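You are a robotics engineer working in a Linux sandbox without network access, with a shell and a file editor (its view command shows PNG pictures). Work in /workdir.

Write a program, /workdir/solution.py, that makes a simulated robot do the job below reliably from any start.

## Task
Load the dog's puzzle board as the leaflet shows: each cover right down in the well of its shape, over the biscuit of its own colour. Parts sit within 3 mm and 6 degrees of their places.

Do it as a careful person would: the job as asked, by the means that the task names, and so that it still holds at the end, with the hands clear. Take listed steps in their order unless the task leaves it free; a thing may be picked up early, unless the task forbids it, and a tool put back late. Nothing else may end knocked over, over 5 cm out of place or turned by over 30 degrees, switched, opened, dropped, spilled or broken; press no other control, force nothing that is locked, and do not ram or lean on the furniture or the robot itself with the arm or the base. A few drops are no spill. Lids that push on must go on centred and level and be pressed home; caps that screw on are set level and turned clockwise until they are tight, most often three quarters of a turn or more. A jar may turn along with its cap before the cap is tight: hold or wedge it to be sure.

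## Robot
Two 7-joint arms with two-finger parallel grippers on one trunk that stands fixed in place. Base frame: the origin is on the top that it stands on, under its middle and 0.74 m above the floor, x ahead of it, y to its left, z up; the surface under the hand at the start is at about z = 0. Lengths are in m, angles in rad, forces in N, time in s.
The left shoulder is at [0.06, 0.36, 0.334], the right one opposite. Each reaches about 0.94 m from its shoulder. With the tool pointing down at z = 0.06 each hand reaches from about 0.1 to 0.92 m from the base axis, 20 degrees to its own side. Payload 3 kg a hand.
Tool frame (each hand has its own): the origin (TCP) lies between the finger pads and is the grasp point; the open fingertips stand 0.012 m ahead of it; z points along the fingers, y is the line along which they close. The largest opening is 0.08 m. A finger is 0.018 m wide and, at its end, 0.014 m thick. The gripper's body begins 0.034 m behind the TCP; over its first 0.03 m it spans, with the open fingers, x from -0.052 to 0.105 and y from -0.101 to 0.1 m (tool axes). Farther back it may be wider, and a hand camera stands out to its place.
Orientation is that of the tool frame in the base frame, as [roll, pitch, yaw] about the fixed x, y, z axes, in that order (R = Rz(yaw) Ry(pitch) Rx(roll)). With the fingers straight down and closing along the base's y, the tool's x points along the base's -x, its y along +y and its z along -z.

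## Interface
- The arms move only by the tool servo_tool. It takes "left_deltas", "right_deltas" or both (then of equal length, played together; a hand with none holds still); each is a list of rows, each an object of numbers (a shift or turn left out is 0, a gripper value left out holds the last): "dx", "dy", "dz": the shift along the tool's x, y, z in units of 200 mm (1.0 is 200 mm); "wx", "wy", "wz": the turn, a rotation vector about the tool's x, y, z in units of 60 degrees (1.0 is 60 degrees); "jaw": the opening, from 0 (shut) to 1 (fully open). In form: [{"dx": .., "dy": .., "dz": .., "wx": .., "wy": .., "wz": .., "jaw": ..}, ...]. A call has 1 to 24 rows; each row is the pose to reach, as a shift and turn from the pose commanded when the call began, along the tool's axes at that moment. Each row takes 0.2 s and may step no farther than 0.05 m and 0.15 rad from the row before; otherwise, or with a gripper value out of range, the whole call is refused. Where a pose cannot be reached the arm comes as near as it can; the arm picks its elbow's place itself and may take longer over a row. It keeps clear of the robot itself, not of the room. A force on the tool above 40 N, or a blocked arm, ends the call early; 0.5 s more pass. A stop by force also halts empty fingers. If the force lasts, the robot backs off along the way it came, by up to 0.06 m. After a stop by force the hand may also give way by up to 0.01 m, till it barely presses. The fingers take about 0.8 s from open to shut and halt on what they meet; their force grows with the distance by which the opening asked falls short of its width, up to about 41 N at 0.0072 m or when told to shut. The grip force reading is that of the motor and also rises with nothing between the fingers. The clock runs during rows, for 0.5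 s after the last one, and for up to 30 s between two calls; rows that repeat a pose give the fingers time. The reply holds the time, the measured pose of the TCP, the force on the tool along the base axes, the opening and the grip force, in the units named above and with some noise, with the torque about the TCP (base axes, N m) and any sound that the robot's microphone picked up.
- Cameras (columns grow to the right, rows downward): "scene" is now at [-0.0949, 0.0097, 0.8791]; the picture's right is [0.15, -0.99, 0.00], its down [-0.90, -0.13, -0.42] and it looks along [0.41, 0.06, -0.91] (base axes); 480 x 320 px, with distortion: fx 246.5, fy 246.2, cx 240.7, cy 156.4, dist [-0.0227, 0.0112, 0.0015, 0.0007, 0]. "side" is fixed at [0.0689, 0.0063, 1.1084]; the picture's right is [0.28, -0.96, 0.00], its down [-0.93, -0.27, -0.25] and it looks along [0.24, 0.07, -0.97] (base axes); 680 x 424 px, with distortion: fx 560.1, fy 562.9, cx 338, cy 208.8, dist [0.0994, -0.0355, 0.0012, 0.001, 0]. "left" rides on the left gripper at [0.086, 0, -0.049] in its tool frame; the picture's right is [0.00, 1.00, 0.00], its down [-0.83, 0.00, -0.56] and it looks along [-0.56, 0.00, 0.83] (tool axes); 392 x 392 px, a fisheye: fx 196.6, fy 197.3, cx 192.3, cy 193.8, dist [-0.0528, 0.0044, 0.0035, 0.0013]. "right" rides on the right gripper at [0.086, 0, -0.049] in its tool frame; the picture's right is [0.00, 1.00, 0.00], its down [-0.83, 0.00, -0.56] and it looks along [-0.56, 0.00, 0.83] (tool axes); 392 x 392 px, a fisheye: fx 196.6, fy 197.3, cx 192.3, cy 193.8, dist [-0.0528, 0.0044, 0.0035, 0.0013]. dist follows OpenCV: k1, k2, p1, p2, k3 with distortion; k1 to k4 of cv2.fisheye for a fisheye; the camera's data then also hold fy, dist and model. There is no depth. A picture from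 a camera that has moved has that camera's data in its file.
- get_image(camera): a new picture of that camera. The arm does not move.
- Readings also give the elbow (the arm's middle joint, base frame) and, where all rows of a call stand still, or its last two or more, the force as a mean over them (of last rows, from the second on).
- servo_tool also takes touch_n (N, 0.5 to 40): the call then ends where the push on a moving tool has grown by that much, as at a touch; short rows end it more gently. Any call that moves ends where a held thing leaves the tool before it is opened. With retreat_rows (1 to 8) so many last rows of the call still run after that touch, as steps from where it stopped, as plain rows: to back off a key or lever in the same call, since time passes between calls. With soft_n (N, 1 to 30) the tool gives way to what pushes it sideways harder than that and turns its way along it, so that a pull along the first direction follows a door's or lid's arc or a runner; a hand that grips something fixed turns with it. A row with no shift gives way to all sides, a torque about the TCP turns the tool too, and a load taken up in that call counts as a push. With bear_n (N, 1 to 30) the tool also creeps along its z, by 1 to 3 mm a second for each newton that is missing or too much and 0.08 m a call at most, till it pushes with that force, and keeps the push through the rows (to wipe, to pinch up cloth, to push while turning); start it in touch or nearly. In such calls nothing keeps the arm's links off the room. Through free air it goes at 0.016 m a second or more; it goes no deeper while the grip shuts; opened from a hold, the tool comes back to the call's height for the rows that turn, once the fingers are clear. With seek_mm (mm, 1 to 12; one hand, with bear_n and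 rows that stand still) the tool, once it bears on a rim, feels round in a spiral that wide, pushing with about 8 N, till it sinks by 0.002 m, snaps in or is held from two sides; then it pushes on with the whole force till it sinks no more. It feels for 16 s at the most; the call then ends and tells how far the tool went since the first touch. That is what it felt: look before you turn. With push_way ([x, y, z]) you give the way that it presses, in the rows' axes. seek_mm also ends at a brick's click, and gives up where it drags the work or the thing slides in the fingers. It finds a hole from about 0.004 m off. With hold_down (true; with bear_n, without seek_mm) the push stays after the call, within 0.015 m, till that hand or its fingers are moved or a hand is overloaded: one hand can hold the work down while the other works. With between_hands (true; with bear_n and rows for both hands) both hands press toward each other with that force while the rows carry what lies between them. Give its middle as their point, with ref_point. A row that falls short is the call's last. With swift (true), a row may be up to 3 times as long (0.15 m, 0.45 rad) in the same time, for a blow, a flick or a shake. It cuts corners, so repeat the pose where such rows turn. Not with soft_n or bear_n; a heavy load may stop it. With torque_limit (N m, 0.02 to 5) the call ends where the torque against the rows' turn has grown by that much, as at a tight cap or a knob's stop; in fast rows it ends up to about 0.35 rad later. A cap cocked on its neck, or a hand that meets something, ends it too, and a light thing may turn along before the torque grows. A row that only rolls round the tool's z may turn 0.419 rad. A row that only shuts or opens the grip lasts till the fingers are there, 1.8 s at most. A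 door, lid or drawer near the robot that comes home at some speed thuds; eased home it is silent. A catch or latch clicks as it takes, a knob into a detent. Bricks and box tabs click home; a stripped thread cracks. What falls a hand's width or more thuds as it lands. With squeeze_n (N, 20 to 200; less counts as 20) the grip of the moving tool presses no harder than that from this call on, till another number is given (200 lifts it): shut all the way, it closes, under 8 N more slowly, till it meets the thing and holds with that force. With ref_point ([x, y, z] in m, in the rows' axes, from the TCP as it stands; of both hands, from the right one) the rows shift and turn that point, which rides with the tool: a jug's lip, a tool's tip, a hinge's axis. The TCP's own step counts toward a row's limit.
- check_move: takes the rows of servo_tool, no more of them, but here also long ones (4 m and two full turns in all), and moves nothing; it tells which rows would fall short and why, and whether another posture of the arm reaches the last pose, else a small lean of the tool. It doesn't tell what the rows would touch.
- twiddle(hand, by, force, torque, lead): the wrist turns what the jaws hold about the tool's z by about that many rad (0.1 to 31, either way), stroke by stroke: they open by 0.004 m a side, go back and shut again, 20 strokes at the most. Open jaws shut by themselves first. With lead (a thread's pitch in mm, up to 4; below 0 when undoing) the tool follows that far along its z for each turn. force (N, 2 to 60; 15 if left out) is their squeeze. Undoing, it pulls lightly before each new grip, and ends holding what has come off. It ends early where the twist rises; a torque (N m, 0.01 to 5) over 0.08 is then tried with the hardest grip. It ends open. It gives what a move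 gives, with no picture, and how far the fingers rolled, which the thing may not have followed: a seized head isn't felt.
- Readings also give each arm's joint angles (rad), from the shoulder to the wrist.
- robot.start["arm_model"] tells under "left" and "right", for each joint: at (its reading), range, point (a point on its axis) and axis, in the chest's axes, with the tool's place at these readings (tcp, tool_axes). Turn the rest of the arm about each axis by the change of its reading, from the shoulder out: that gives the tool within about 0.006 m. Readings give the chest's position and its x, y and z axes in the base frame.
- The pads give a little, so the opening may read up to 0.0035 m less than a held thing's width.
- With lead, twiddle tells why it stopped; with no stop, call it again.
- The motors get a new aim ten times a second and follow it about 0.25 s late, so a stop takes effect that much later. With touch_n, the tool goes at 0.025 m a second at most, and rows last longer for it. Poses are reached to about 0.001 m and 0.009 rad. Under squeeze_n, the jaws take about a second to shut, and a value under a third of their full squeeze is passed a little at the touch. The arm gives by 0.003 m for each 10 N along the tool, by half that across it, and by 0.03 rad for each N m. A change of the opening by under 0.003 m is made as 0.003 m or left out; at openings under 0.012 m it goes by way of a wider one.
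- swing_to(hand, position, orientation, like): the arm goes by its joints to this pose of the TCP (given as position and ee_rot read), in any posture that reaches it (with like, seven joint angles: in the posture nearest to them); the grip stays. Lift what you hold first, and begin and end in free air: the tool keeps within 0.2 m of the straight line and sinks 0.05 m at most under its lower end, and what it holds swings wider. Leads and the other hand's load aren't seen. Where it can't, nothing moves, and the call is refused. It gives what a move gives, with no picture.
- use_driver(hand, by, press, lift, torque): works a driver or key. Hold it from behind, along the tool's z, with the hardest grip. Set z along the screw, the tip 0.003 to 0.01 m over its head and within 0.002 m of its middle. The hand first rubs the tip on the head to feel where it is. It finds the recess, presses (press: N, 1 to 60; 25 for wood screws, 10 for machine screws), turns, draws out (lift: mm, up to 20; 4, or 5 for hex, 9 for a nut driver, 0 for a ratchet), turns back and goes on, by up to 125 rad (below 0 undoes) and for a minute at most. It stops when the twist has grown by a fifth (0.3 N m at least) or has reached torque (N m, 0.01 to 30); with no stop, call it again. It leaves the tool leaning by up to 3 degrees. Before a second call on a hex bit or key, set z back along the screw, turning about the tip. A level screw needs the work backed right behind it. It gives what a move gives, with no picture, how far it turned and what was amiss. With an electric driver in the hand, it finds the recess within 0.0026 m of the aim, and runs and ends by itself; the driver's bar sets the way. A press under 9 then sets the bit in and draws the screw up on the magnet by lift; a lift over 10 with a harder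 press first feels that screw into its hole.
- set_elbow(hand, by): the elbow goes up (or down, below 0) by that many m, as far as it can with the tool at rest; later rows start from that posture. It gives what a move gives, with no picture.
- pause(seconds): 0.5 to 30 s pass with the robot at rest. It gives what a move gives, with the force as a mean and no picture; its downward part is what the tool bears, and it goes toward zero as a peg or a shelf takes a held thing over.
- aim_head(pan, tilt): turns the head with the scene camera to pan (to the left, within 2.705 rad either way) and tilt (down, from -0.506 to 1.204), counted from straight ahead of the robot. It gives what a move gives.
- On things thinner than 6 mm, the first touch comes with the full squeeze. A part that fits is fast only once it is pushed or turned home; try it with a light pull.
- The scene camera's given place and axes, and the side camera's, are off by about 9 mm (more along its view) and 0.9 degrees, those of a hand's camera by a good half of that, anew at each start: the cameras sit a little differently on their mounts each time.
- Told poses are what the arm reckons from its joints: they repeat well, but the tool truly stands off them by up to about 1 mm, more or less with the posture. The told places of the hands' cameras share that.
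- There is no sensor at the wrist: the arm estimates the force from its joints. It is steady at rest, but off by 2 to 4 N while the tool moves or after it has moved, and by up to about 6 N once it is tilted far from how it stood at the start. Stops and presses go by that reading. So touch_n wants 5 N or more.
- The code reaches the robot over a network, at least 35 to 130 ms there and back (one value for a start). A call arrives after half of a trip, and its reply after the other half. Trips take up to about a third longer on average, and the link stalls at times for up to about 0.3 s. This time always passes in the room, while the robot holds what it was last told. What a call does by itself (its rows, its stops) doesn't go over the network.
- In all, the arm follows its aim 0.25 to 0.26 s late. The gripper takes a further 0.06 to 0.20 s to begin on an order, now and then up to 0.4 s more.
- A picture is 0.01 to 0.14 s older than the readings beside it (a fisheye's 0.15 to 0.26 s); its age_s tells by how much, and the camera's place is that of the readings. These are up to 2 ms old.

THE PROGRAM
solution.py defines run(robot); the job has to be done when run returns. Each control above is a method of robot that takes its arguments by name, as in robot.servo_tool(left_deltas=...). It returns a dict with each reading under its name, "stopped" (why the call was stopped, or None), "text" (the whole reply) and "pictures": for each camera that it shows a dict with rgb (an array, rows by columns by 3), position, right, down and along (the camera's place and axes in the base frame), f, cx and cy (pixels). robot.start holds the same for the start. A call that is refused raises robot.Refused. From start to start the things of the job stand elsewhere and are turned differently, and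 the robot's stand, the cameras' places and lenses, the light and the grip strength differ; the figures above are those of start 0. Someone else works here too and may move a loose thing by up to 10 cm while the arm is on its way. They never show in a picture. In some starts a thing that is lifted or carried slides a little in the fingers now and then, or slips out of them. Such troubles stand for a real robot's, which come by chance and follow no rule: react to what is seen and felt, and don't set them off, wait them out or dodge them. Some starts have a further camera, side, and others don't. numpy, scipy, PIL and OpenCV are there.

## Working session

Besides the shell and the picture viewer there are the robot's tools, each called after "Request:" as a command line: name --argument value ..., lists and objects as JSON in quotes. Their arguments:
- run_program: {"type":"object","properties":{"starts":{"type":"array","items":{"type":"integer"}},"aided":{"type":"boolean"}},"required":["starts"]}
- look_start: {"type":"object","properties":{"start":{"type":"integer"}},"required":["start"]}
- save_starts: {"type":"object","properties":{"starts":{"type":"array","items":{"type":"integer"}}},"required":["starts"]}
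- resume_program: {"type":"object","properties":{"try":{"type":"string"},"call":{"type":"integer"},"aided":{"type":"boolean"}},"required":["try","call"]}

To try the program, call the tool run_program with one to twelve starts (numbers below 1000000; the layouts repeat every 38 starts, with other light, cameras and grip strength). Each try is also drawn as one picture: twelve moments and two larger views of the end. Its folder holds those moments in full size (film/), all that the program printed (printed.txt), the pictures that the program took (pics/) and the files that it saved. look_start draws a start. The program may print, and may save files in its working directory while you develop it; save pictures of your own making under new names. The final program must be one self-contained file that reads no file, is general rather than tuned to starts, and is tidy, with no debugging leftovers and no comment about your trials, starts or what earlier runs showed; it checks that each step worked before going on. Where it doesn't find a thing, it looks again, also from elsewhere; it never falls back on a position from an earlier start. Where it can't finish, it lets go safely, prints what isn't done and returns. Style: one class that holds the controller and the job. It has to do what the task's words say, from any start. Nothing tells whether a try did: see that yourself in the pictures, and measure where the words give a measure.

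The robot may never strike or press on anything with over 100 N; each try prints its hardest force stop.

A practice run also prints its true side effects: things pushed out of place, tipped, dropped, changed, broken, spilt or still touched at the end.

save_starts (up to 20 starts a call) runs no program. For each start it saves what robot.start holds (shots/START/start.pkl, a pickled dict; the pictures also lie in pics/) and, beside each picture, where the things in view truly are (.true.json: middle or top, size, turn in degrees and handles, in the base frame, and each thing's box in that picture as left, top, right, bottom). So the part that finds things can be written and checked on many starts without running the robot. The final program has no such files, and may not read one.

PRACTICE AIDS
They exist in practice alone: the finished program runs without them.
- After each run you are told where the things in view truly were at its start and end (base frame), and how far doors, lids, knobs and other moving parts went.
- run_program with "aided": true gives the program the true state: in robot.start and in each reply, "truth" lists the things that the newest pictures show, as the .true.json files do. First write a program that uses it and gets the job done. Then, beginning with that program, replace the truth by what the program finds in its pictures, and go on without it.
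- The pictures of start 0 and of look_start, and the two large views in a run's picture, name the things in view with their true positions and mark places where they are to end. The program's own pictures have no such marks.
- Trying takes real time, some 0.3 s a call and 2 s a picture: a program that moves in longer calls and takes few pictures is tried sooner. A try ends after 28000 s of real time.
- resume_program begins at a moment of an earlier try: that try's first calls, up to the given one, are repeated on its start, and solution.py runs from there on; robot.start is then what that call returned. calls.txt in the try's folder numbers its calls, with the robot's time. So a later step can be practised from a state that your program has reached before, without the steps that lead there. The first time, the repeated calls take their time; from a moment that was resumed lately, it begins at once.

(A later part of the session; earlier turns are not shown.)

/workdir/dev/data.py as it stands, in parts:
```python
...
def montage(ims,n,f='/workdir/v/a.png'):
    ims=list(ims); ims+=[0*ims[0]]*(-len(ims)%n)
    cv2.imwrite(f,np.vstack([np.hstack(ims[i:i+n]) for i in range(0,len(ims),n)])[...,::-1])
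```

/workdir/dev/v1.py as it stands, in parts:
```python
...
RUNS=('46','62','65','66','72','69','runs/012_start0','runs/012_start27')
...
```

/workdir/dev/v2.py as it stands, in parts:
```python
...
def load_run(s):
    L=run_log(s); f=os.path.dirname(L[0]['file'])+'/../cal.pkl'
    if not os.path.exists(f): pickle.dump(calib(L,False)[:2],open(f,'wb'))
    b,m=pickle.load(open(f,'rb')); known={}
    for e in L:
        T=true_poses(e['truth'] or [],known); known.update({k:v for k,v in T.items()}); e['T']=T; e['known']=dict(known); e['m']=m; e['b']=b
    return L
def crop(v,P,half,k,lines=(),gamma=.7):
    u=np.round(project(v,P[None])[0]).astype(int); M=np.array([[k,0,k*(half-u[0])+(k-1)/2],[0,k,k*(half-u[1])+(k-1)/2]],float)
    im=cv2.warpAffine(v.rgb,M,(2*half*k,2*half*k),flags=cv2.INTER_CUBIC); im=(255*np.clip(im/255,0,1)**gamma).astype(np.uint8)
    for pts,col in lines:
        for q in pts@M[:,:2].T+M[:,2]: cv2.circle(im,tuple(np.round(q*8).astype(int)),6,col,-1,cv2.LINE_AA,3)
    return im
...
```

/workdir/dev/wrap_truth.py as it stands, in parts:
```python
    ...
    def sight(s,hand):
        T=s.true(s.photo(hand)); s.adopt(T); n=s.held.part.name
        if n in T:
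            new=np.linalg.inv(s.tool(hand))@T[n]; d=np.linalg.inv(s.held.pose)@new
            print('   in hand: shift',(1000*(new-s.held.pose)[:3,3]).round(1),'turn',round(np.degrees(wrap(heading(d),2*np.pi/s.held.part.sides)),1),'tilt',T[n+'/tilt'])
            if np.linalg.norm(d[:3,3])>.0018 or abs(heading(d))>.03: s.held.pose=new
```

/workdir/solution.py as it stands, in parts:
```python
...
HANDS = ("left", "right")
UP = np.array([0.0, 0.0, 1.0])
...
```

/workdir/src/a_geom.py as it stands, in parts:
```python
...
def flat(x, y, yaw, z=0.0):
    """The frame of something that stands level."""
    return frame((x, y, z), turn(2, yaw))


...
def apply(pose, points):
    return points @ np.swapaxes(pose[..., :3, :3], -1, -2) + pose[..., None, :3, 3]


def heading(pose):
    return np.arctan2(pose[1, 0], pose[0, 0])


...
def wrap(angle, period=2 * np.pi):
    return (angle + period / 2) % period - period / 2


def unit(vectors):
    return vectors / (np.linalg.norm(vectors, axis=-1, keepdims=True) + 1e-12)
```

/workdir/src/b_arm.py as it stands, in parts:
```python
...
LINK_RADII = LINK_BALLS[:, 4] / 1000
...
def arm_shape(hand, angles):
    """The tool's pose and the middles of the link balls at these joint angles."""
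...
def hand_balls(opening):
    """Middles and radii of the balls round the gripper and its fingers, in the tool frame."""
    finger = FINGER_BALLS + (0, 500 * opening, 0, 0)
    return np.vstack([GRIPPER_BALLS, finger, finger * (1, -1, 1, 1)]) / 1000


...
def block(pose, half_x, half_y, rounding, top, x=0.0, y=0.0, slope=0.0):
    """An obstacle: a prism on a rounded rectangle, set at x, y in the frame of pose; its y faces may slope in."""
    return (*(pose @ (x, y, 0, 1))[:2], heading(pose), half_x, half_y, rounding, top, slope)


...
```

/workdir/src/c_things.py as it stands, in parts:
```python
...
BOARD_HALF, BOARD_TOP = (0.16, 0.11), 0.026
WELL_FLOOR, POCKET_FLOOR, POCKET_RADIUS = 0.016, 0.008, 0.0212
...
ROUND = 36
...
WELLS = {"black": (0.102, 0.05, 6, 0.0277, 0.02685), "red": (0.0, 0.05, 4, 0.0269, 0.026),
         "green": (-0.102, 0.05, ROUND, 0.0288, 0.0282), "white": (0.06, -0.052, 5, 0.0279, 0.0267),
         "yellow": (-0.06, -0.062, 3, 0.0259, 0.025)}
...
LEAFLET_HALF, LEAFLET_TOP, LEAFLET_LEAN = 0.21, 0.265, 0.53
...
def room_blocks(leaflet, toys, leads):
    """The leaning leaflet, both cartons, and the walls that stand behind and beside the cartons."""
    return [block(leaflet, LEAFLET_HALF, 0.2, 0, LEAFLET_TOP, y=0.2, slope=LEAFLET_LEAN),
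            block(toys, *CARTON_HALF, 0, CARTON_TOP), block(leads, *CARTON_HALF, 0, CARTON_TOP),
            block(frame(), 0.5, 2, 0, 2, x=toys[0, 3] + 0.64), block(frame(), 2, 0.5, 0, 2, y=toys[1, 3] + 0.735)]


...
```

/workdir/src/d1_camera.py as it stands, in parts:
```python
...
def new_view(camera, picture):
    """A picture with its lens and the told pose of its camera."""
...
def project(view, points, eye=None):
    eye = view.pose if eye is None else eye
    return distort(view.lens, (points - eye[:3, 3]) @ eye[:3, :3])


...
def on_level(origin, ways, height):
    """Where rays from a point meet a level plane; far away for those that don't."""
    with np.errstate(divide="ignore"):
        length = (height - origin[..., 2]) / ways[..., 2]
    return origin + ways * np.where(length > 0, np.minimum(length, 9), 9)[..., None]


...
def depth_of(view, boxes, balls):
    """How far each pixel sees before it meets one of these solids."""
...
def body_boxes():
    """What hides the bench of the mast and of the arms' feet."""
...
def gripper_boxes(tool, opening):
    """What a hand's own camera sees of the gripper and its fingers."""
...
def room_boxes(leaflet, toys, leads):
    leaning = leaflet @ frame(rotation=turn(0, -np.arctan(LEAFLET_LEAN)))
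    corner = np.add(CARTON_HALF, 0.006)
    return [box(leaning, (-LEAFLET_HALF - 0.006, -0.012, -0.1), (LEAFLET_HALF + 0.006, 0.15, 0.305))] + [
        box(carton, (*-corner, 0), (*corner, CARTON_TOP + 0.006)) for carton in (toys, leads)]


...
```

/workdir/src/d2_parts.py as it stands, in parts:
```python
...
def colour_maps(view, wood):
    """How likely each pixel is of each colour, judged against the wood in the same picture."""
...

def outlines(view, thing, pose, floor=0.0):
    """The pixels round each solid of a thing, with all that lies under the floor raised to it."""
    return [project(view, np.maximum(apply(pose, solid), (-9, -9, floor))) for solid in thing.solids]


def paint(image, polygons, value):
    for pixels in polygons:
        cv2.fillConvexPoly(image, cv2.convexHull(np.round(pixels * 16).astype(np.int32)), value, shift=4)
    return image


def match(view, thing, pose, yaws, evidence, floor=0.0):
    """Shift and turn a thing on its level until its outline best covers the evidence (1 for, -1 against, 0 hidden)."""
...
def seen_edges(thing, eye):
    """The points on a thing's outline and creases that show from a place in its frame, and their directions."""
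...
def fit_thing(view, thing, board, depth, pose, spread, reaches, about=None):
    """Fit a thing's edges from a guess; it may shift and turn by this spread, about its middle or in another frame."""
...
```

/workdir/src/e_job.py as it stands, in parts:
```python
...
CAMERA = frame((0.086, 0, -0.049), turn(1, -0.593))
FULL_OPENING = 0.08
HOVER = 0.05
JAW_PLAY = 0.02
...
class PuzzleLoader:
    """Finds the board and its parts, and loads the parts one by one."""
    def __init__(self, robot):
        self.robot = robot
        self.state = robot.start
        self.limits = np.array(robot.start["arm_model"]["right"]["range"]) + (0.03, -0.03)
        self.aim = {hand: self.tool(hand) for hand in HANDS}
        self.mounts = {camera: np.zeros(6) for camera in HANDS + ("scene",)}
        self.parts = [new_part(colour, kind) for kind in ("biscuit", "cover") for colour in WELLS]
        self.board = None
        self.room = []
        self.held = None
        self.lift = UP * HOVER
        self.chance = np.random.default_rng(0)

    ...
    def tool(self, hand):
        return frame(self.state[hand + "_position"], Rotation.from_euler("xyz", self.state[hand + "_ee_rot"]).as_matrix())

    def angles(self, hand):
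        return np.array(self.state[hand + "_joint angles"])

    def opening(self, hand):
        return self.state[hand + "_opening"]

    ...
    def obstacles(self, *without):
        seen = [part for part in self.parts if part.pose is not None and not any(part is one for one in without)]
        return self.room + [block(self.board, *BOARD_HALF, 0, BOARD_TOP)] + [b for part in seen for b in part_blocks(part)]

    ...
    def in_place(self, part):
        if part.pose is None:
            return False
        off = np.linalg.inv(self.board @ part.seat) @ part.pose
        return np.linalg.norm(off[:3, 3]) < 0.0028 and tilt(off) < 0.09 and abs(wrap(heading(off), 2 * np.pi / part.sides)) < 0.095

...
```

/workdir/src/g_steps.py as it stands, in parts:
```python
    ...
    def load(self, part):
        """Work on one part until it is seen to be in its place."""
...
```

View /workdir/v/a.png

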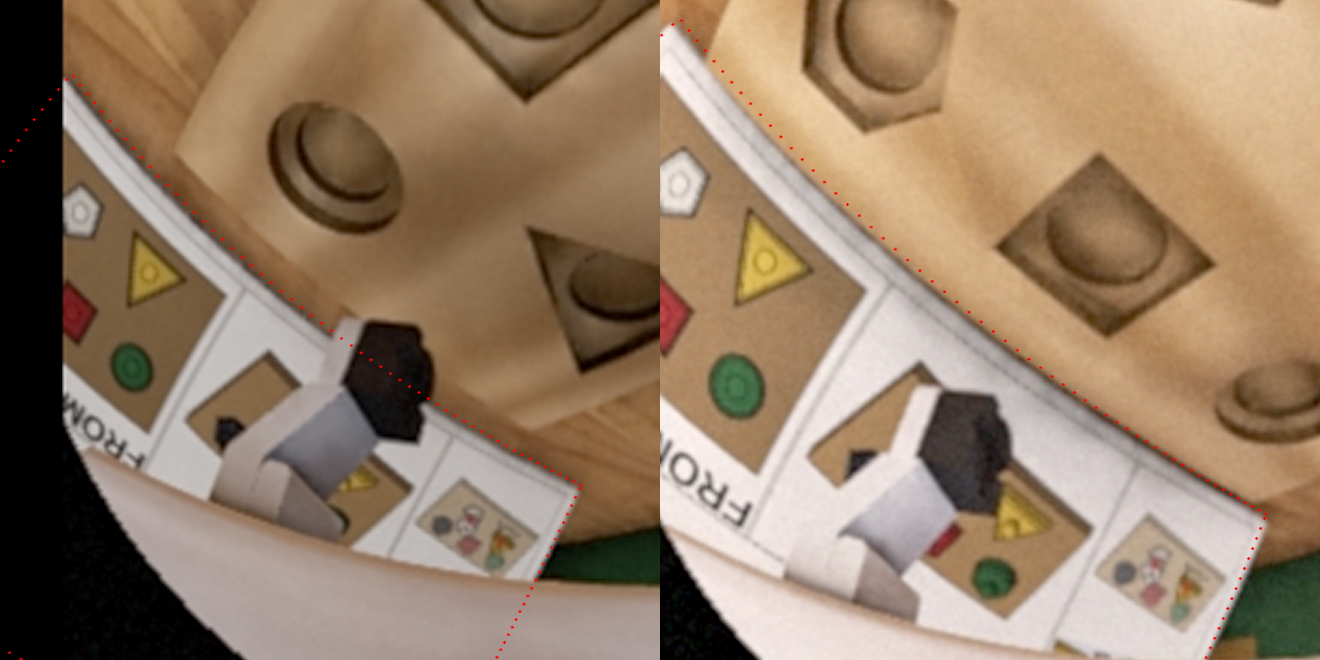

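```bash
cd /workdir; python - <<'E'
p='src/c_things.py'; s=open(p).read()
s=s.replace("0, LEAFLET_TOP, y=0.2, slope=LEAFLET_LEAN)","0, LEAFLET_TOP, y=0.194, slope=LEAFLET_LEAN)")
open(p,'w').write(s)
p='src/e_job.py'; s=open(p).read()
s=s.replace("self.mounts = {camera: np.zeros(6) for camera in HANDS + (\"scene\",)}","self.mounts = {camera: np.eye(4) for camera in MOUNT_SPREAD}")
s=s.replace("        self.room = []\n","        self.room = []\n        self.unseen = np.ones(len(SPOTS), bool)\n")
s=s.replace("        return self.room + [block(self.board","        return room_blocks(*self.room) + [block(self.board")
s=s.replace("FULL_OPENING = 0.08\n","SPOTS = np.array(list(product(np.arange(0.03, 0.66, 0.02), np.arange(-0.7, 0.71, 0.02), [0.0])))\nFULL_OPENING = 0.08\n")
open(p,'w').write(s)
p='src/d2_parts.py'; s=open(p).read()
s=s.replace('''def outlines(view''','''def ahead(view, pose):
    """Whether the camera faces this place."""
    return unit(pose[:3, 3] - view.pose[:3, 3]) @ view.pose[:3, 2] > 0.45


def outlines(view''')
open(p,'w').write(s)
E
cat > src/f_look.py <<'E'

    # ------------------------------------------------------------ looking

    def look(self, camera):
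        """A new picture, taken at rest, with the robot as it stood in it."""
        self.state = self.robot.pause(seconds=0.5)
        view = new_view(camera, self.robot.get_image(camera=camera)["pictures"][camera])
        view.boxes, balls = body_boxes(), []
        for hand in HANDS:
            balls.append(np.c_[arm_shape(hand, self.angles(hand))[1], LINK_RADII + 0.008])
            if hand == camera:
                view.boxes += gripper_boxes(self.tool(hand), self.opening(hand))
            else:
                gripper = hand_balls(self.opening(hand))
                balls.append(np.c_[apply(self.tool(hand), gripper[:, :3]), gripper[:, 3] + 0.005])
        view.balls = np.vstack(balls)
        return self.prepare(view)

    def on_bench(self, points):
        """Which points are on the bench, as told by the carton in its corner; before that is found, near its middle."""
        x, y = points[..., 0], points[..., 1]
        if not self.room:
            return (x > 0) & (x < 0.4) & (abs(y) < 0.5)
        corner = self.room[1][:2, 3] + (0.1, 0.2)
        return (x > -0.05) & (x < corner[0]) & (y < corner[1]) & (y > corner[1] - 1.28)

    def prepare(self, view):
        """Work out, by what is known now, where a picture was taken from and where it shows the bench."""
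        view.pose = view.told @ self.mounts[view.camera]
        view.depth = depth_of(view, view.boxes + (room_boxes(*self.room) if self.room else []), view.balls)
        view.ways = view.rays @ view.pose[:3, :3].T
        view.bench = (view.depth > 8) & self.on_bench(on_level(view.pose[:3, 3], view.ways, 0))
        view.colours = colour_maps(view, view.bench)
        return view

    def where(self, part):
        """The pose of a part, also while it is held; None if it is not known or is under a cover."""
        if self.held and self.held.part is part:
            return self.tool(self.held.hand) @ self.held.pose
        return None if self.covered(part) else part.pose

    def covered(self, part):
        return not part.cover and self.in_place(part) and any(
            other.cover and other.colour == part.colour and self.in_place(other) for other in self.parts)

    def behind_parts(self, view, depth, parts):
        """A depth picture to which these parts are added."""
        for part in parts:
            pose = self.where(part)
            if pose is not None and ahead(view, pose):
                mask = paint(np.zeros(depth.shape, np.uint8), outlines(view, part, pose, self.floor(part, pose)), 1)
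                distance = np.linalg.norm(apply(pose, np.vstack(part.solids)) - view.pose[:3, 3], axis=1).min()
                depth = np.where(cv2.dilate(mask, np.ones((3, 3))), np.minimum(depth, distance), depth)
        return depth

    def floor(self, part, pose):
        """The height under which the board hides a part that stands in a well."""
        if (abs((np.linalg.inv(self.board) @ pose)[:2, 3]) < BOARD_HALF).all():
            return BOARD_TOP if part.cover else WELL_FLOOR
        return 0.0

    def evidence(self, view, part):
        """For each pixel: 1 if it shows this part's colour, -1 if it shows something else, 0 if it can't tell."""
        others = [other for other in self.parts if other is not part]
        twins = [other for other in others if other.colour == part.colour]
        evidence = (2 * view.colours[part.colour] - 1) * view.bench * (self.behind_parts(view, view.depth, twins) > 8)
        return np.where(self.behind_parts(view, view.depth, others) > 8, evidence, np.maximum(evidence, 0)).astype(np.float32)

    def guesses(self, view, part, evidence):
        """Where the part may stand, going by the patches of its colour that are about its size."""
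        _, _, stats, middles = cv2.connectedComponentsWithStats((evidence > 0).astype(np.uint8))
        eye, found = view.pose[:3, 3], []
        for area, (column, row) in zip(stats[1:, cv2.CC_STAT_AREA], middles[1:].round().astype(int)):
            way = view.ways[row, column]
            pixels = (view.lens[1] / np.linalg.norm(on_level(eye, way, 0.02) - eye)) ** 2
            size = area / (pixels * (0.0036 if part.cover else 0.0008))
            if area > 5 and 0.2 < size < 3:
                found += [(abs(np.log(size)), pose) for pose in self.stands(part, eye, way)]
        return [pose for _, pose in sorted(found, key=lambda one: one[0])[:6]]

    def stands(self, part, eye, way):
        """The poses, on the bench, on the board or in a well, in which a part's middle lies on this line of sight."""
        for level in (0, BOARD_TOP, part.seat[2, 3]):
            pose = flat(*on_level(eye, way, level + part.middle[2])[:2], 0, level)
            place = (np.linalg.inv(self.board) @ pose)[:2, 3]
            from_well = min(np.linalg.norm(place - well[:2]) for well in WELLS.values())
            if from_well < 0.012 if 0 < level < BOARD_TOP else (abs(place) < BOARD_HALF).all() == (level > 0):
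                yield pose

    def locate(self, view, part):
        """Look for a part where it was, and else wherever its colour shows; forget a place that is seen empty."""
        evidence, yaws = self.evidence(view, part), np.arange(0, 2 * np.pi / part.sides, 0.25)
        known = part.pose is not None and ahead(view, part.pose)
        found = known and match(view, part, part.pose, yaws, evidence, self.floor(part, part.pose))
        if not (found and found.shown > 0.35 and found.overlap > 0.5):
            if known and np.linalg.norm(part.pose[:3, 3] - view.pose[:3, 3]) < 0.35:
                inside = paint(np.zeros(evidence.shape, np.uint8), outlines(view, part, part.pose, self.floor(part, part.pose)), 1) > 0
                if inside.sum() > 100 and evidence[inside].mean() < -0.7:
                    part.pose = None
            if self.in_place(part):
                return
            tried = [match(view, part, pose, yaws, evidence, self.floor(part, pose)) for pose in self.guesses(view, part, evidence)]
            found = max((one for one in tried if one.shown > 0.6 and one.overlap > 0.55), key=lambda one: one.overlap, default=None)
        self.last = found
        if found:
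            self.adopt(view, part, found.pose)

    def adopt(self, view, part, pose):
        """Take over a pose that was seen, unless it only bears out a closer look; from close by, fit it exactly."""
        distance = np.linalg.norm(pose[:3, 3] - view.pose[:3, 3])
        if part.pose is None or np.linalg.norm((pose - part.pose)[:3, 3]) > 0.006 + 0.025 * distance:
            part.seen_from, part.bad_grips = np.inf, set()
        if distance < part.seen_from:
            if distance < 0.3:
                depth = self.behind_parts(view, view.depth, [other for other in self.parts if other is not part])
                self.last.fit = fit_thing(view, part, self.board, depth, pose, (0.003, 0.003, 0, 0, 0, 0.08), (3, 2, 2))
                pose = self.last.fit.pose
            part.pose, part.seen_from = pose, distance

    def notice(self, view):
        """Update all parts that stand in a picture, the covers first."""
        for part in self.parts[::-1]:
            if not (self.held and self.held.part is part or self.covered(part)):
                self.locate(view, part)
E
cat > dev/replay.py <<'E'
exec(open('/workdir/dev/v2.py').read().rsplit("\nif __name__",1)[0])
np.set_printoptions(precision=1,suppress=True,linewidth=170)
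LIM=pickle.load(open('/workdir/shots/0/start.pkl','rb'))['arm_model']
class Fake:
    Refused=KeyError
    def __init__(s,e): s.e=e; s.start=dict(e['state'],arm_model=LIM)
    def pause(s,**k): return s.e['state']
    def get_image(s,camera): return dict(pictures={camera:s.e['pic']})
def perr(p,A,T):
    d=np.r_[1000*(A-T)[:3,3],0 if p.sides==ROUND else np.degrees(wrap(heading(A)-heading(T),2*np.pi/p.sides))]; return d
def job_for(L):
    K={}
    for e in L[::-1]: K.update(e['T'])
    j=PuzzleLoader(Fake(L[0])); j.mounts=L[0]['m']; j.board=L[0]['b']; toys=K['dog toys carton']
    j.room=[K['leaflet']@flat(0,-.0885,0),toys,K.get('dog leads carton',flat(.005,-.89,0)@toys)]; j.P={p.name:p for p in j.parts}
    return j
def goto(j,e):
    j.robot.e=e; j.state=e['state']
    j.held=e['held'] and SimpleNamespace(hand=e['cam'],part=j.P[e['held'][0]],pose=e['held'][1])
E
cat > dev/w1.py <<'E'
exec(open('/workdir/dev/replay.py').read())
R=[]
for s in sys.argv[1:] or RUNS:
    L=load_run(s); j=job_for(L); t0=time.time()
    for i,e in enumerate(L):
        goto(j,e); v=j.look(e['cam']); foc=e['focus'] if e['tag'][1]=='inspect' else None
        if foc:
            j.P[foc].seen_from=np.inf
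            if e['tag'][2]=='put': j.P[foc].pose=e['known'][foc]@flat(.001,-.001,.03)
        for p in j.parts[::-1]:
            if j.held and j.held.part is p or j.covered(p): continue
            old=p.pose; j.last=None; j.locate(v,p); T=e['known'].get(p.name); f=j.last
            if T is None: continue
            d=np.linalg.norm(T[:3,3]-v.pose[:3,3])
            if f:
                er=perr(p,f.fit.pose if hasattr(f,'fit') else f.pose,T); R.append((s,i,p.name,e['tag'][2] if foc==p.name else e['cam'],d,f.shown,f.overlap,f.fit.share if hasattr(f,'fit') else -1,er,perr(p,f.pose,T)))
                if np.linalg.norm(er[:3])>5+25*d: print(s,i,e['cam'],'FALSE',p.name,round(d,2),er,round(f.shown,2),round(f.overlap,2),p.name in e['T'])
            elif foc==p.name: print(s,i,'FOCUS MISSED',p.name,round(d,2),p.name in e['T'])
            elif old is not None and p.pose is None: print(s,i,'forgot',p.name,round(d,2),perr(p,old,T))
        if i==0 or e['tag'][1]=='calibrate' and L[i+1]['tag'][1]!='calibrate': print(s,i,'missing',[p.name for p in j.parts if p.pose is None])
    print(s,'time/pic',round((time.time()-t0)/len(L),2))
pickle.dump(R,open('dev/w1.pkl','wb'))
for tag in('take','put'):
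    for n in j.P:
        X=[r for r in R if r[2]==n and r[3]==tag]
        if X: E=np.array([r[8] for r in X]); M=np.array([r[9] for r in X]); print(tag,n.ljust(15),len(X),'rms',np.sqrt((E**2).mean(0)),'max',abs(E).max(0),'match max',abs(M).max(0),'min shown/ov/share',*[round(float(min(r[k] for r in X)),2) for k in(5,6,7)])
E
OMP_NUM_THREADS=1 python dev/w1.py
```

```text
46 0 missing ['black biscuit', 'yellow biscuit']
46 1 left FALSE white cover 0.52 [ -4.7 -18.7   0.   35.5] 0.44 0.77 True
46 6 missing []
46 7 left FALSE yellow cover 0.27 [ 7.6 22.7 -0.   7.9] 0.88 0.8 True
46 9 left FALSE green biscuit 0.33 [10.8 -8.   0.  50.4] 0.87 0.75 True
46 10 forgot white biscuit 0.23 [ -1.6   0.3   0.  -10.3]
46 10 FOCUS MISSED black biscuit 0.12 True
46 11 right FALSE white cover 0.25 [ -2.2 -12.7  -0.  -22.6] 0.64 0.86 True
46 12 right FALSE red cover 0.27 [-3.4 22.9  0.  22.8] 0.69 0.76 True
46 13 right FALSE red cover 0.27 [-6.  27.2  0.  19.3] 0.73 0.76 True
46 13 FOCUS MISSED black biscuit 0.16 True
46 24 left FALSE red cover 0.2 [-12.9  15.4  -0.  -34.3] 0.87 0.83 True
46 25 left FALSE yellow cover 0.28 [ 6.6 16.6 -0.   1.9] 0.95 0.84 True
46 30 FOCUS MISSED black cover 0.18 True
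46 31 left FALSE yellow cover 0.35 [10.3 38.7 -0.  11.7] 0.39 0.74 True
46 34 right FALSE red biscuit 0.24 [ 32.2 -32.4   0.  -88.8] 0.4 0.63 True
46 38 right FALSE yellow cover 0.39 [ 7.2 26.7 -0.  21.4] 0.56 0.75 True
46 38 right FALSE red biscuit 0.23 [18.3  2.   0.  89.1] 0.5 0.69 True
46 39 right FALSE yellow cover 0.39 [ 7.2 26.7 -0.  21.4] 0.56 0.75 True
46 39 right FALSE red biscuit 0.23 [18.3 -1.4  0.  89.4] 0.52 0.72 True
46 time/pic 0.23
62 0 missing ['black biscuit', 'green biscuit', 'yellow biscuit']
62 2 left FALSE red cover 0.26 [-12.    8.7   0.   -0.7] 0.53 0.8 True
62 5 right FALSE red cover 0.26 [-21.   15.    0.   -0.8] 0.4 0.73 True
62 6 right FALSE yellow cover 0.51 [-4.2 53.4  0.  31. ] 0.57 0.73 True
62 6 missing []
62 8 right FALSE red cover 0.42 [-17.8  29.4   0.  -37.6] 0.82 0.76 True
62 9 left FALSE green cover 0.17 [-14.6   9.   -0.    0. ] 0.45 0.77 True
62 20 right FALSE red cover 0.21 [-5.1 12.6  0.  -6.1] 0.86 0.86 True
62 21 right FALSE red cover 0.21 [ -4.4  13.6   0.  -12.4] 0.87 0.86 True
62 22 right FALSE white cover 0.34 [-14.  -33.6   0.  -25.8] 0.4 0.79 True
62 22 right FALSE black cover 0.2 [ -3.3 -11.   -0.  -10.9] 0.67 0.87 True
62 23 right FALSE black cover 0.29 [-10.2 -28.6   0.   -5.8] 0.64 0.77 True
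62 24 right FALSE black cover 0.29 [ -7.1 -22.8   0.   -8.5] 0.75 0.8 True
62 25 right FALSE red cover 0.36 [-15.1  12.7   0.  -12.4] 0.82 0.84 True
62 25 right FALSE black cover 0.37 [-14.7 -25.2   0.  -18.2] 0.59 0.71 True
62 26 right FALSE red cover 0.36 [-15.   12.5   0.  -12.4] 0.84 0.83 True
62 26 right FALSE black cover 0.37 [-14.7 -25.1   0.  -22.8] 0.63 0.72 True
62 31 right FALSE red cover 0.3 [-20.4  12.7   0.    0.8] 0.84 0.84 True
62 32 right FALSE red cover 0.3 [-20.7  13.1   0.    1.6] 0.81 0.83 True
62 34 left FALSE black cover 0.2 [9.5 7.4 0.  1.7] 0.76 0.75 True
62 37 left FALSE black cover 0.28 [17.1  6.8  0.  20.6] 0.61 0.65 True
62 38 left FALSE black cover 0.28 [ 17.1   6.7   0.  -25.1] 0.64 0.69 True
62 40 left FALSE black biscuit 0.25 [52.9 22.2  0.  18.9] 0.49 0.78 True
62 41 forgot black biscuit 0.25 [52.9 22.2  0.  18.9]
62 time/pic 0.21
65 0 missing ['black biscuit', 'yellow biscuit']
65 1 left FALSE yellow cover 0.5 [ -7.8  32.5   0.  -10.5] 0.35 0.68 True
65 3 left FALSE green cover 0.24 [-11.8 -13.1   0.    0. ] 0.38 0.74 True
65 4 right FALSE yellow cover 0.51 [ -7.5  37.5   0.  -10.5] 0.45 0.7 True
65 6 right FALSE green cover 0.24 [ -6.1 -14.3   0.    0. ] 0.62 0.82 True
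65 6 missing ['black biscuit']
65 16 left FALSE yellow cover 0.35 [  1.4  15.6   0.  -11.3] 0.64 0.95 True
65 16 left FALSE red cover 0.2 [-16.4  23.1  -0.   -4.7] 0.75 0.74 True
65 20 right FALSE white cover 0.33 [-17.3 -17.5   0.  -31.1] 0.57 0.79 True
65 20 right FALSE yellow biscuit 0.41 [ -2.8  17.2   0.  -26.5] 0.83 0.61 True
65 26 right FALSE yellow biscuit 0.71 [ 154.8 -344.2    0.    39.9] 0.9 0.75 True
65 30 left FALSE green cover 0.23 [-9.  15.4 -0.   0. ] 0.77 0.85 True
65 36 left FALSE black cover 0.24 [  0.5  14.9  -0.  -15.8] 0.62 0.77 True
65 37 left FALSE red cover 0.32 [-1.9 36.  -0.  -0.5] 0.67 0.82 True
65 38 left FALSE black cover 0.32 [-5.1 20.4 -0.  -1.4] 0.4 0.75 True
65 39 left FALSE black cover 0.32 [-1.7 25.5 -0.  -6. ] 0.49 0.68 True
65 41 left FALSE black biscuit 0.19 [ -3.8 -32.2   0.   56. ] 0.88 0.7 True
65 42 left FALSE black biscuit 0.19 [ -2.4 -33.4   0.   60.6] 0.89 0.68 True
65 time/pic 0.22
66 0 missing ['black biscuit', 'green biscuit', 'yellow biscuit']
66 1 left FALSE yellow cover 0.48 [-10.2  42.1   0.    5.4] 0.8 0.75 True
66 2 left FALSE green cover 0.37 [ -7.5 -20.1   0.    0. ] 0.71 0.76 True
66 4 right FALSE yellow cover 0.48 [-7.8 34.9  0.   4.6] 0.82 0.82 True
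66 5 right FALSE green cover 0.37 [ -7.5 -19.8   0.    0. ] 0.71 0.77 True
66 6 missing ['black biscuit']
66 13 right FALSE yellow cover 0.19 [-6.1  7.9  0.   4.4] 0.71 0.88 True
66 14 right FALSE red cover 0.34 [ -6.4  12.9   0.  -11.1] 0.74 0.65 True
66 15 left FALSE red cover 0.38 [-15.8  19.2   0.    7.3] 0.67 0.73 True
66 21 left FALSE yellow cover 0.3 [-134.   107.2    0.   -30.4] 0.76 0.66 True
66 21 left FALSE red cover 0.2 [-21.1   7.6  -0.  -23.1] 0.79 0.76 True
66 21 left FALSE yellow biscuit 0.13 [-5.4  6.2  0.  -0.5] 0.57 0.75 True
66 22 left FALSE black biscuit 0.23 [-139.1   42.5    0.    34.5] 0.58 0.63 True
66 23 left FALSE black biscuit 0.24 [-116.4   36.7    0.     3.9] 0.37 0.75 True
66 28 FOCUS MISSED black cover 0.17 True
66 31 left FALSE black cover 0.24 [-0.8 21.9  0.  -3.6] 0.85 0.78 True
66 33 left FALSE yellow cover 0.61 [-7.9 24.5  0.  -1.5] 0.43 0.9 True
66 34 left FALSE black cover 0.32 [-0.8 21.9  0.  10.7] 0.55 0.62 True
66 time/pic 0.21
72 0 missing ['black biscuit', 'green biscuit', 'yellow biscuit']
72 4 right FALSE black cover 0.44 [ -6.1 -19.2   0.   25.8] 0.87 0.76 True
72 6 missing ['black biscuit']
72 7 right FALSE yellow cover 0.24 [-11.2   4.3   0.  -11.3] 0.36 0.89 True
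72 10 left FALSE red biscuit 0.35 [ 143.  -474.8   -0.    42.9] 0.64 0.71 True
72 11 left FALSE red biscuit 0.35 [ 144.1 -477.6   -0.    42.9] 0.6 0.71 True
72 13 right FALSE white cover 0.26 [ -0.4 -32.2   0.   -2.9] 0.52 0.8 True
72 13 right FALSE black cover 0.29 [-25.8 -45.9  -0.   10.1] 0.74 0.67 True
72 14 right FALSE black cover 0.29 [-21.  -30.7  -0.    1.6] 0.47 0.71 True
72 15 right FALSE red cover 0.25 [-13.1  11.4  -0.  -18.3] 0.82 0.83 True
72 16 right FALSE red cover 0.25 [-11.3  14.4  -0.  -30.8] 0.83 0.84 True
72 18 right FALSE red cover 0.33 [-11.5 -30.4  -0.  -21.1] 0.66 0.81 True
72 21 FOCUS MISSED green biscuit 0.15 True
72 22 right FALSE white cover 0.18 [ -6.9  -8.4   0.  -19.4] 0.63 0.89 True
72 24 right FALSE black cover 0.27 [-16.7  -8.7  -0.  -29.9] 0.73 0.84 True
72 25 right FALSE green cover 0.34 [-16.5 -26.4   0.    0. ] 0.59 0.77 True
72 25 right FALSE red cover 0.36 [-49.9  55.2  -0.   39.1] 0.69 0.69 True
72 26 right FALSE green cover 0.34 [-19.6 -29.6   0.    0. ] 0.48 0.73 True
72 26 right FALSE red cover 0.36 [-32.2  30.1  -0.  -36.6] 0.51 0.65 True
72 28 left FALSE yellow cover 0.26 [-7.6 43.2  0.   3.3] 0.52 0.8 True
72 28 left FALSE red cover 0.2 [-4.  13.2 -0.  34.1] 0.58 0.8 True
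72 29 left FALSE yellow cover 0.19 [ 2.4 11.3  0.  -1.1] 0.83 0.88 True
72 30 left FALSE yellow cover 0.46 [ 4.5 31.1  0.   3.5] 0.41 0.88 True
72 30 left FALSE red cover 0.37 [ -5.3  42.   -0.  -33.1] 0.73 0.71 True
72 31 left FALSE yellow cover 0.46 [ 6.4 49.9  0.   3.5] 0.41 0.87 True
72 31 left FALSE red cover 0.37 [ -6.5  48.5  -0.  -18.7] 0.78 0.72 True
72 35 left FALSE yellow cover 0.24 [ 4.1 10.4  0.  -4.3] 0.5 0.77 True
72 37 left FALSE black cover 0.24 [18.4  7.2  0.  -4.4] 0.81 0.74 True
72 40 FOCUS MISSED green cover 0.18 True
72 42 right FALSE black cover 0.21 [ 8.2 10.3  0.   8.5] 0.57 0.62 True
72 43 right FALSE black cover 0.21 [ 5.  10.3  0.  -8.5] 0.59 0.69 True
72 time/pic 0.19
69 0 missing ['black biscuit', 'yellow biscuit']
69 1 left FALSE yellow cover 0.5 [ -0.4  21.3   0.  -28.5] 0.66 0.84 True
69 2 left FALSE black cover 0.41 [ -5.8 -14.3   0.   11.9] 0.86 0.85 True
69 4 right FALSE yellow cover 0.49 [ -0.3  21.4   0.  -29.3] 0.62 0.84 True
69 6 missing ['black biscuit']
69 13 left FALSE red cover 0.22 [-9.9 24.1 -0.   1.6] 0.89 0.76 True
69 13 left FALSE black cover 0.4 [-14.1 -31.2   0.   14.3] 0.8 0.74 True
69 14 left FALSE red cover 0.22 [-10.   24.1  -0.   -3. ] 0.88 0.76 True
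69 14 left FALSE black cover 0.4 [-11.3 -31.2   0.   18.9] 0.77 0.73 True
69 17 left FALSE white cover 0.22 [-14.1 -13.6   0.   31.3] 0.86 0.86 True
69 18 left FALSE black biscuit 0.2 [-10.9  -0.9   0.   35.3] 0.74 0.67 True
69 19 left FALSE black biscuit 0.2 [-11.8  -1.6   0.   35.3] 0.76 0.68 True
69 20 left FALSE yellow cover 0.26 [-10.8   7.3   0.   -6.5] 0.78 0.88 True
69 21 left FALSE yellow cover 0.29 [ -6.1  36.3   0.  -23.1] 0.63 0.73 True
69 22 left FALSE green cover 0.44 [  2.6 -24.3  -0.    0. ] 0.77 0.84 True
69 22 left FALSE white biscuit 0.27 [ 11.9  -0.7  -0.  -84.3] 0.48 0.84 True
69 23 left FALSE black cover 0.29 [ -9.5 -15.4   0.   19.6] 0.83 0.78 True
69 24 left FALSE black cover 0.29 [-12.3 -22.8   0.   22.2] 0.88 0.73 True
69 25 left FALSE white cover 0.23 [ -7.3 -16.5   0.   -2.3] 0.38 0.76 True
69 29 left FALSE yellow cover 0.42 [  7.7  35.2   0.  -48. ] 0.82 0.79 True
69 30 left FALSE yellow cover 0.42 [  6.7  41.    0.  -48. ] 0.83 0.76 True
69 30 left FALSE black cover 0.24 [16.7  3.5  0.  -5.8] 0.65 0.75 True
69 31 right FALSE red cover 0.36 [-6.2 14.6  0.   5. ] 0.93 0.8 True
69 31 right FALSE black cover 0.36 [ -5.1  18.9   0.  -27.4] 0.47 0.83 True
69 32 right FALSE yellow cover 0.47 [ -1.8  18.6   0.  -10.4] 0.93 0.82 True
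69 32 right FALSE black biscuit 0.23 [  5.2 -10.2   0.   47.3] 0.74 0.75 True
69 33 right FALSE yellow cover 0.47 [  0.5  24.8   0.  -30.2] 0.91 0.82 True
69 33 right FALSE black biscuit 0.22 [11.3 -3.2  0.  32. ] 0.47 0.78 True
69 34 right FALSE black biscuit 0.23 [ 6.2 -9.6  0.  41.8] 0.76 0.75 True
69 36 left FALSE yellow cover 0.54 [ 14.3  47.    0.  -59.6] 0.81 0.79 True
69 37 left FALSE yellow cover 0.54 [ 14.7  38.8   0.  -59.6] 0.8 0.8 True
69 38 right FALSE yellow cover 0.16 [ 7.9  6.7  0.  -0.7] 0.91 0.85 True
69 time/pic 0.2
runs/012_start0 0 missing ['black biscuit', 'white biscuit', 'yellow biscuit']
runs/012_start0 1 left FALSE black cover 0.44 [ -5.6 -17.4   0.   23.8] 0.88 0.8 True
runs/012_start0 4 right FALSE black cover 0.44 [ -3.5 -15.9   0.   23.8] 0.88 0.81 True
runs/012_start0 6 missing ['black biscuit']
runs/012_start0 10 left FALSE black biscuit 0.28 [ 3.2 15.  -0.  13.1] 0.83 0.6 True
runs/012_start0 15 right FALSE black biscuit 0.72 [ 97.2 599.9  -0.  -30.4] 0.65 0.6 True
runs/012_start0 16 forgot black biscuit 0.62 [ 97.2 599.9  -0.  -30.4]
runs/012_start0 17 right FALSE black cover 0.21 [ -6.7 -31.6   0.  -27.1] 0.39 0.64 True
runs/012_start0 21 left FALSE red cover 0.21 [-11.4   4.1  -0.   -0.3] 0.93 0.82 True
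runs/012_start0 28 left FALSE yellow cover 0.47 [  1.8  17.2   0.  -20.5] 0.77 0.91 True
runs/012_start0 29 left FALSE yellow cover 0.47 [  5.9  25.2   0.  -20.5] 0.79 0.82 True
runs/012_start0 29 left FALSE black cover 0.24 [-0.3 12.   0.  -5.7] 0.88 0.77 True
runs/012_start0 36 right FALSE red cover 0.44 [  2.7 -16.9   0.    0.1] 0.57 0.9 True
runs/012_start0 36 right FALSE black cover 0.34 [  4.  -14.6   0.    1.9] 0.65 0.85 True
runs/012_start0 time/pic 0.19
runs/012_start27 0 missing ['black biscuit', 'yellow biscuit']
runs/012_start27 3 left FALSE green cover 0.24 [-10.3 -11.6   0.    0. ] 0.37 0.74 True
runs/012_start27 4 right FALSE yellow cover 0.51 [  1.2  25.7   0.  -15.1] 0.38 0.78 True
runs/012_start27 6 right FALSE green cover 0.24 [-10.6 -10.    0.    0. ] 0.48 0.79 True
runs/012_start27 6 missing []
runs/012_start27 8 right FALSE green cover 0.32 [ -2.9 -15.    0.    0. ] 0.37 0.66 True
runs/012_start27 9 right FALSE green cover 0.32 [ -3. -15.   0.   0.] 0.47 0.66 True
runs/012_start27 11 left FALSE yellow cover 0.35 [-137.4  219.4    0.     4.1] 0.41 0.66 True
runs/012_start27 11 left FALSE red cover 0.21 [-34.9  30.3   0.   22.5] 0.72 0.83 True
runs/012_start27 11 left FALSE yellow biscuit 0.1 [ 158.1 -289.8    0.     5.1] 0.93 0.76 True
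runs/012_start27 12 forgot yellow cover 0.22 [-137.4  219.4    0.     4.1]
runs/012_start27 12 left FALSE red cover 0.17 [-12.6  -9.6   0.    0.2] 0.75 0.81 True
runs/012_start27 13 left FALSE yellow biscuit 0.38 [ 4.1 14.9  0.  82.5] 0.84 0.54 True
runs/012_start27 14 left FALSE yellow biscuit 0.38 [ 5.2 15.4  0.  82.5] 0.84 0.54 True
runs/012_start27 15 right FALSE white cover 0.33 [-15.9 -16.4   0.   32.1] 0.42 0.78 True
runs/012_start27 15 right FALSE yellow biscuit 0.4 [ -2.   16.    0.  -25.8] 0.83 0.6 True
runs/012_start27 26 left FALSE black cover 0.24 [  2.2  14.1   0.  -15.9] 0.86 0.81 True
runs/012_start27 27 left FALSE red cover 0.32 [ 2.3 14.   0.  -4.6] 0.84 0.84 True
runs/012_start27 27 left FALSE red biscuit 0.32 [ -14.9 -115.3    0.    10.4] 0.58 0.88 True
runs/012_start27 28 left FALSE black cover 0.32 [ 3.8 19.6  0.   3. ] 0.39 0.83 True
runs/012_start27 29 left FALSE black cover 0.32 [ 0.1 24.7  0.  -1.6] 0.51 0.71 True
runs/012_start27 31 left FALSE black biscuit 0.42 [179.9 251.3   8.  -34.9] 0.62 0.79 True
runs/012_start27 time/pic 0.22
take black biscuit   11 rms [2.1 1.4 0.  0.7] max [5.6 3.1 0.  1.2] match max [5.3 3.4 0.  3.4] min shown/ov/share 0.62 0.77 0.49
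take red biscuit     9 rms [0.8 0.7 0.  0.8] max [1.3 1.7 0.  1.6] match max [2.2 1.4 0.  3.2] min shown/ov/share 0.93 0.89 0.8
take green biscuit   14 rms [0.9 0.8 0.  1.2] max [2.1 1.8 0.  3.3] match max [4.7 1.9 0.  7.7] min shown/ov/share 0.83 0.89 0.57
take white biscuit   14 rms [0.7 0.9 0.  0.9] max [1.5 1.6 0.  2.2] match max [1.4 2.1 0.  4. ] min shown/ov/share 0.63 0.9 0.68
take yellow biscuit  13 rms [1.8 1.9 0.  0.6] max [5.4 6.2 0.  1.5] match max [4.7 5.8 0.  4.9] min shown/ov/share 0.57 0.75 0.42
take black cover     8 rms [1.5 3.1 0.  5.6] max [ 2.8  6.5  0.  12. ] match max [ 3.1  6.   0.  10.9] min shown/ov/share 0.74 0.89 0.34
take red cover       9 rms [0.6 0.9 0.  0.3] max [1.3 2.7 0.  0.6] match max [2.7 2.4 0.  3.9] min shown/ov/share 0.97 0.95 0.51
take green cover     8 rms [0.5 0.6 0.  0. ] max [0.9 0.9 0.  0. ] match max [1.7 1.7 0.  0. ] min shown/ov/share 0.8 0.94 0.69
take white cover     8 rms [0.9 0.4 0.  0.7] max [1.6 0.5 0.  1.1] match max [2.  1.1 0.  4.1] min shown/ov/share 0.89 0.94 0.65
take yellow cover    8 rms [2.9 3.  0.  2.2] max [7.9 6.7 0.  4.4] match max [6.7 6.9 0.  4.3] min shown/ov/share 0.47 0.85 0.33
put black biscuit   9 rms [0.9 1.6 0.  1. ] max [1.5 3.3 0.  2.8] match max [2.8 2.4 0.  2.9] min shown/ov/share 0.61 0.7 0.49
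put red biscuit     9 rms [0.8 0.8 0.  0.7] max [1.5 2.  0.  1.7] match max [1.9 1.  0.  1.7] min shown/ov/share 0.94 0.83 0.64
put green biscuit   9 rms [2.  0.9 0.  3.3] max [5.4 2.2 0.  9.5] match max [ 5.8  2.6  0.  11.5] min shown/ov/share 0.55 0.82 0.46
put white biscuit   13 rms [0.7 0.9 0.  0.7] max [1.  1.7 0.  2.2] match max [2.9 1.6 0.  2.9] min shown/ov/share 0.49 0.7 0.54
put yellow biscuit  12 rms [0.6 0.6 0.  0.6] max [1.2 1.2 0.  1.2] match max [1.8 1.3 0.  2.9] min shown/ov/share 0.92 0.88 0.6
put black cover     6 rms [0.9 3.  0.  3.7] max [1.5 5.1 0.  6.5] match max [2.4 5.2 0.  6.3] min shown/ov/share 0.49 0.79 0.35
put red cover       9 rms [2.8 0.7 0.  0.5] max [7.8 1.4 0.  1.3] match max [8.2 3.6 0.  2.9] min shown/ov/share 0.79 0.93 0.56
put green cover     7 rms [1.9 1.5 0.  0. ] max [5.  3.5 0.  0. ] match max [4.9 3.1 0.  0. ] min shown/ov/share 0.51 0.92 0.49
put white cover     8 rms [0.7 0.5 0.  0.5] max [1.3 0.8 0.  0.8] match max [1.4 1.4 0.  3.2] min shown/ov/share 0.63 0.85 0.56
put yellow cover    8 rms [0.7 0.4 0.  0.6] max [1.1 0.7 0.  1.2] match max [3.4 3.2 0.  1.7] min shown/ov/share 0.76 0.89 0.57
```

```bash
cd /workdir; cat >> dev/replay.py <<'E'
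def edges_px(v,p,T,k=2): return project(v,apply(T,seen_edges(p,(np.linalg.inv(T)@v.pose)[:3,3])[0][::k]))
def show(j,v,p,T,est,label,size=240,ev=None):
    P=T[:3,3]+UP*p.middle[2]; half=int(np.linalg.norm(np.vstack(outlines(v,p,T))-project(v,P[None]),axis=1).max()*1.5)
    lines=[(edges_px(v,p,T,3),(255,0,0))]+([(edges_px(v,p,est,2),(0,255,255))] if est is not None else [])
    k=max(1,round(size/2/half)); a=cv2.resize(crop(v,P,half,k,lines),(size,size),interpolation=cv2.INTER_AREA)
    w=SimpleNamespace(**vars(v)); w.rgb=np.dstack([127+127*(j.evidence(v,p) if ev is None else ev)]*3)
    b=cv2.resize(crop(w,P,half,k,lines[:1],1),(size,size)); cv2.putText(a,label,(3,14),0,.45,(255,255,255)); return np.vstack([a,b])
E
cat > dev/w2.py <<'E'
exec(open('/workdir/dev/replay.py').read())
ims=[]
for s in RUNS:
    L=load_run(s); j=job_for(L)
    for i,e in enumerate(L):
        if e['tag'][1]!='inspect' or e['focus'] not in e['T']: continue
        goto(j,e); v=j.look(e['cam'])
        for p in j.parts: p.pose=e['known'].get(p.name); p.seen_from=np.inf
        p=j.P[e['focus']]; T=p.pose; j.last=None; j.locate(v,p)
        er=perr(p,p.pose,T) if j.last else None
        if er is None or abs(er[:3]).max()>2.4 or abs(er[3])>4: ims.append(show(j,v,p,T,p.pose if j.last else None,f'{s[-2:]}/{i} {er}'))
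print(len(ims)); montage(ims[:12],6)
E
OMP_NUM_THREADS=1 python dev/w2.py
```

```text
22
```

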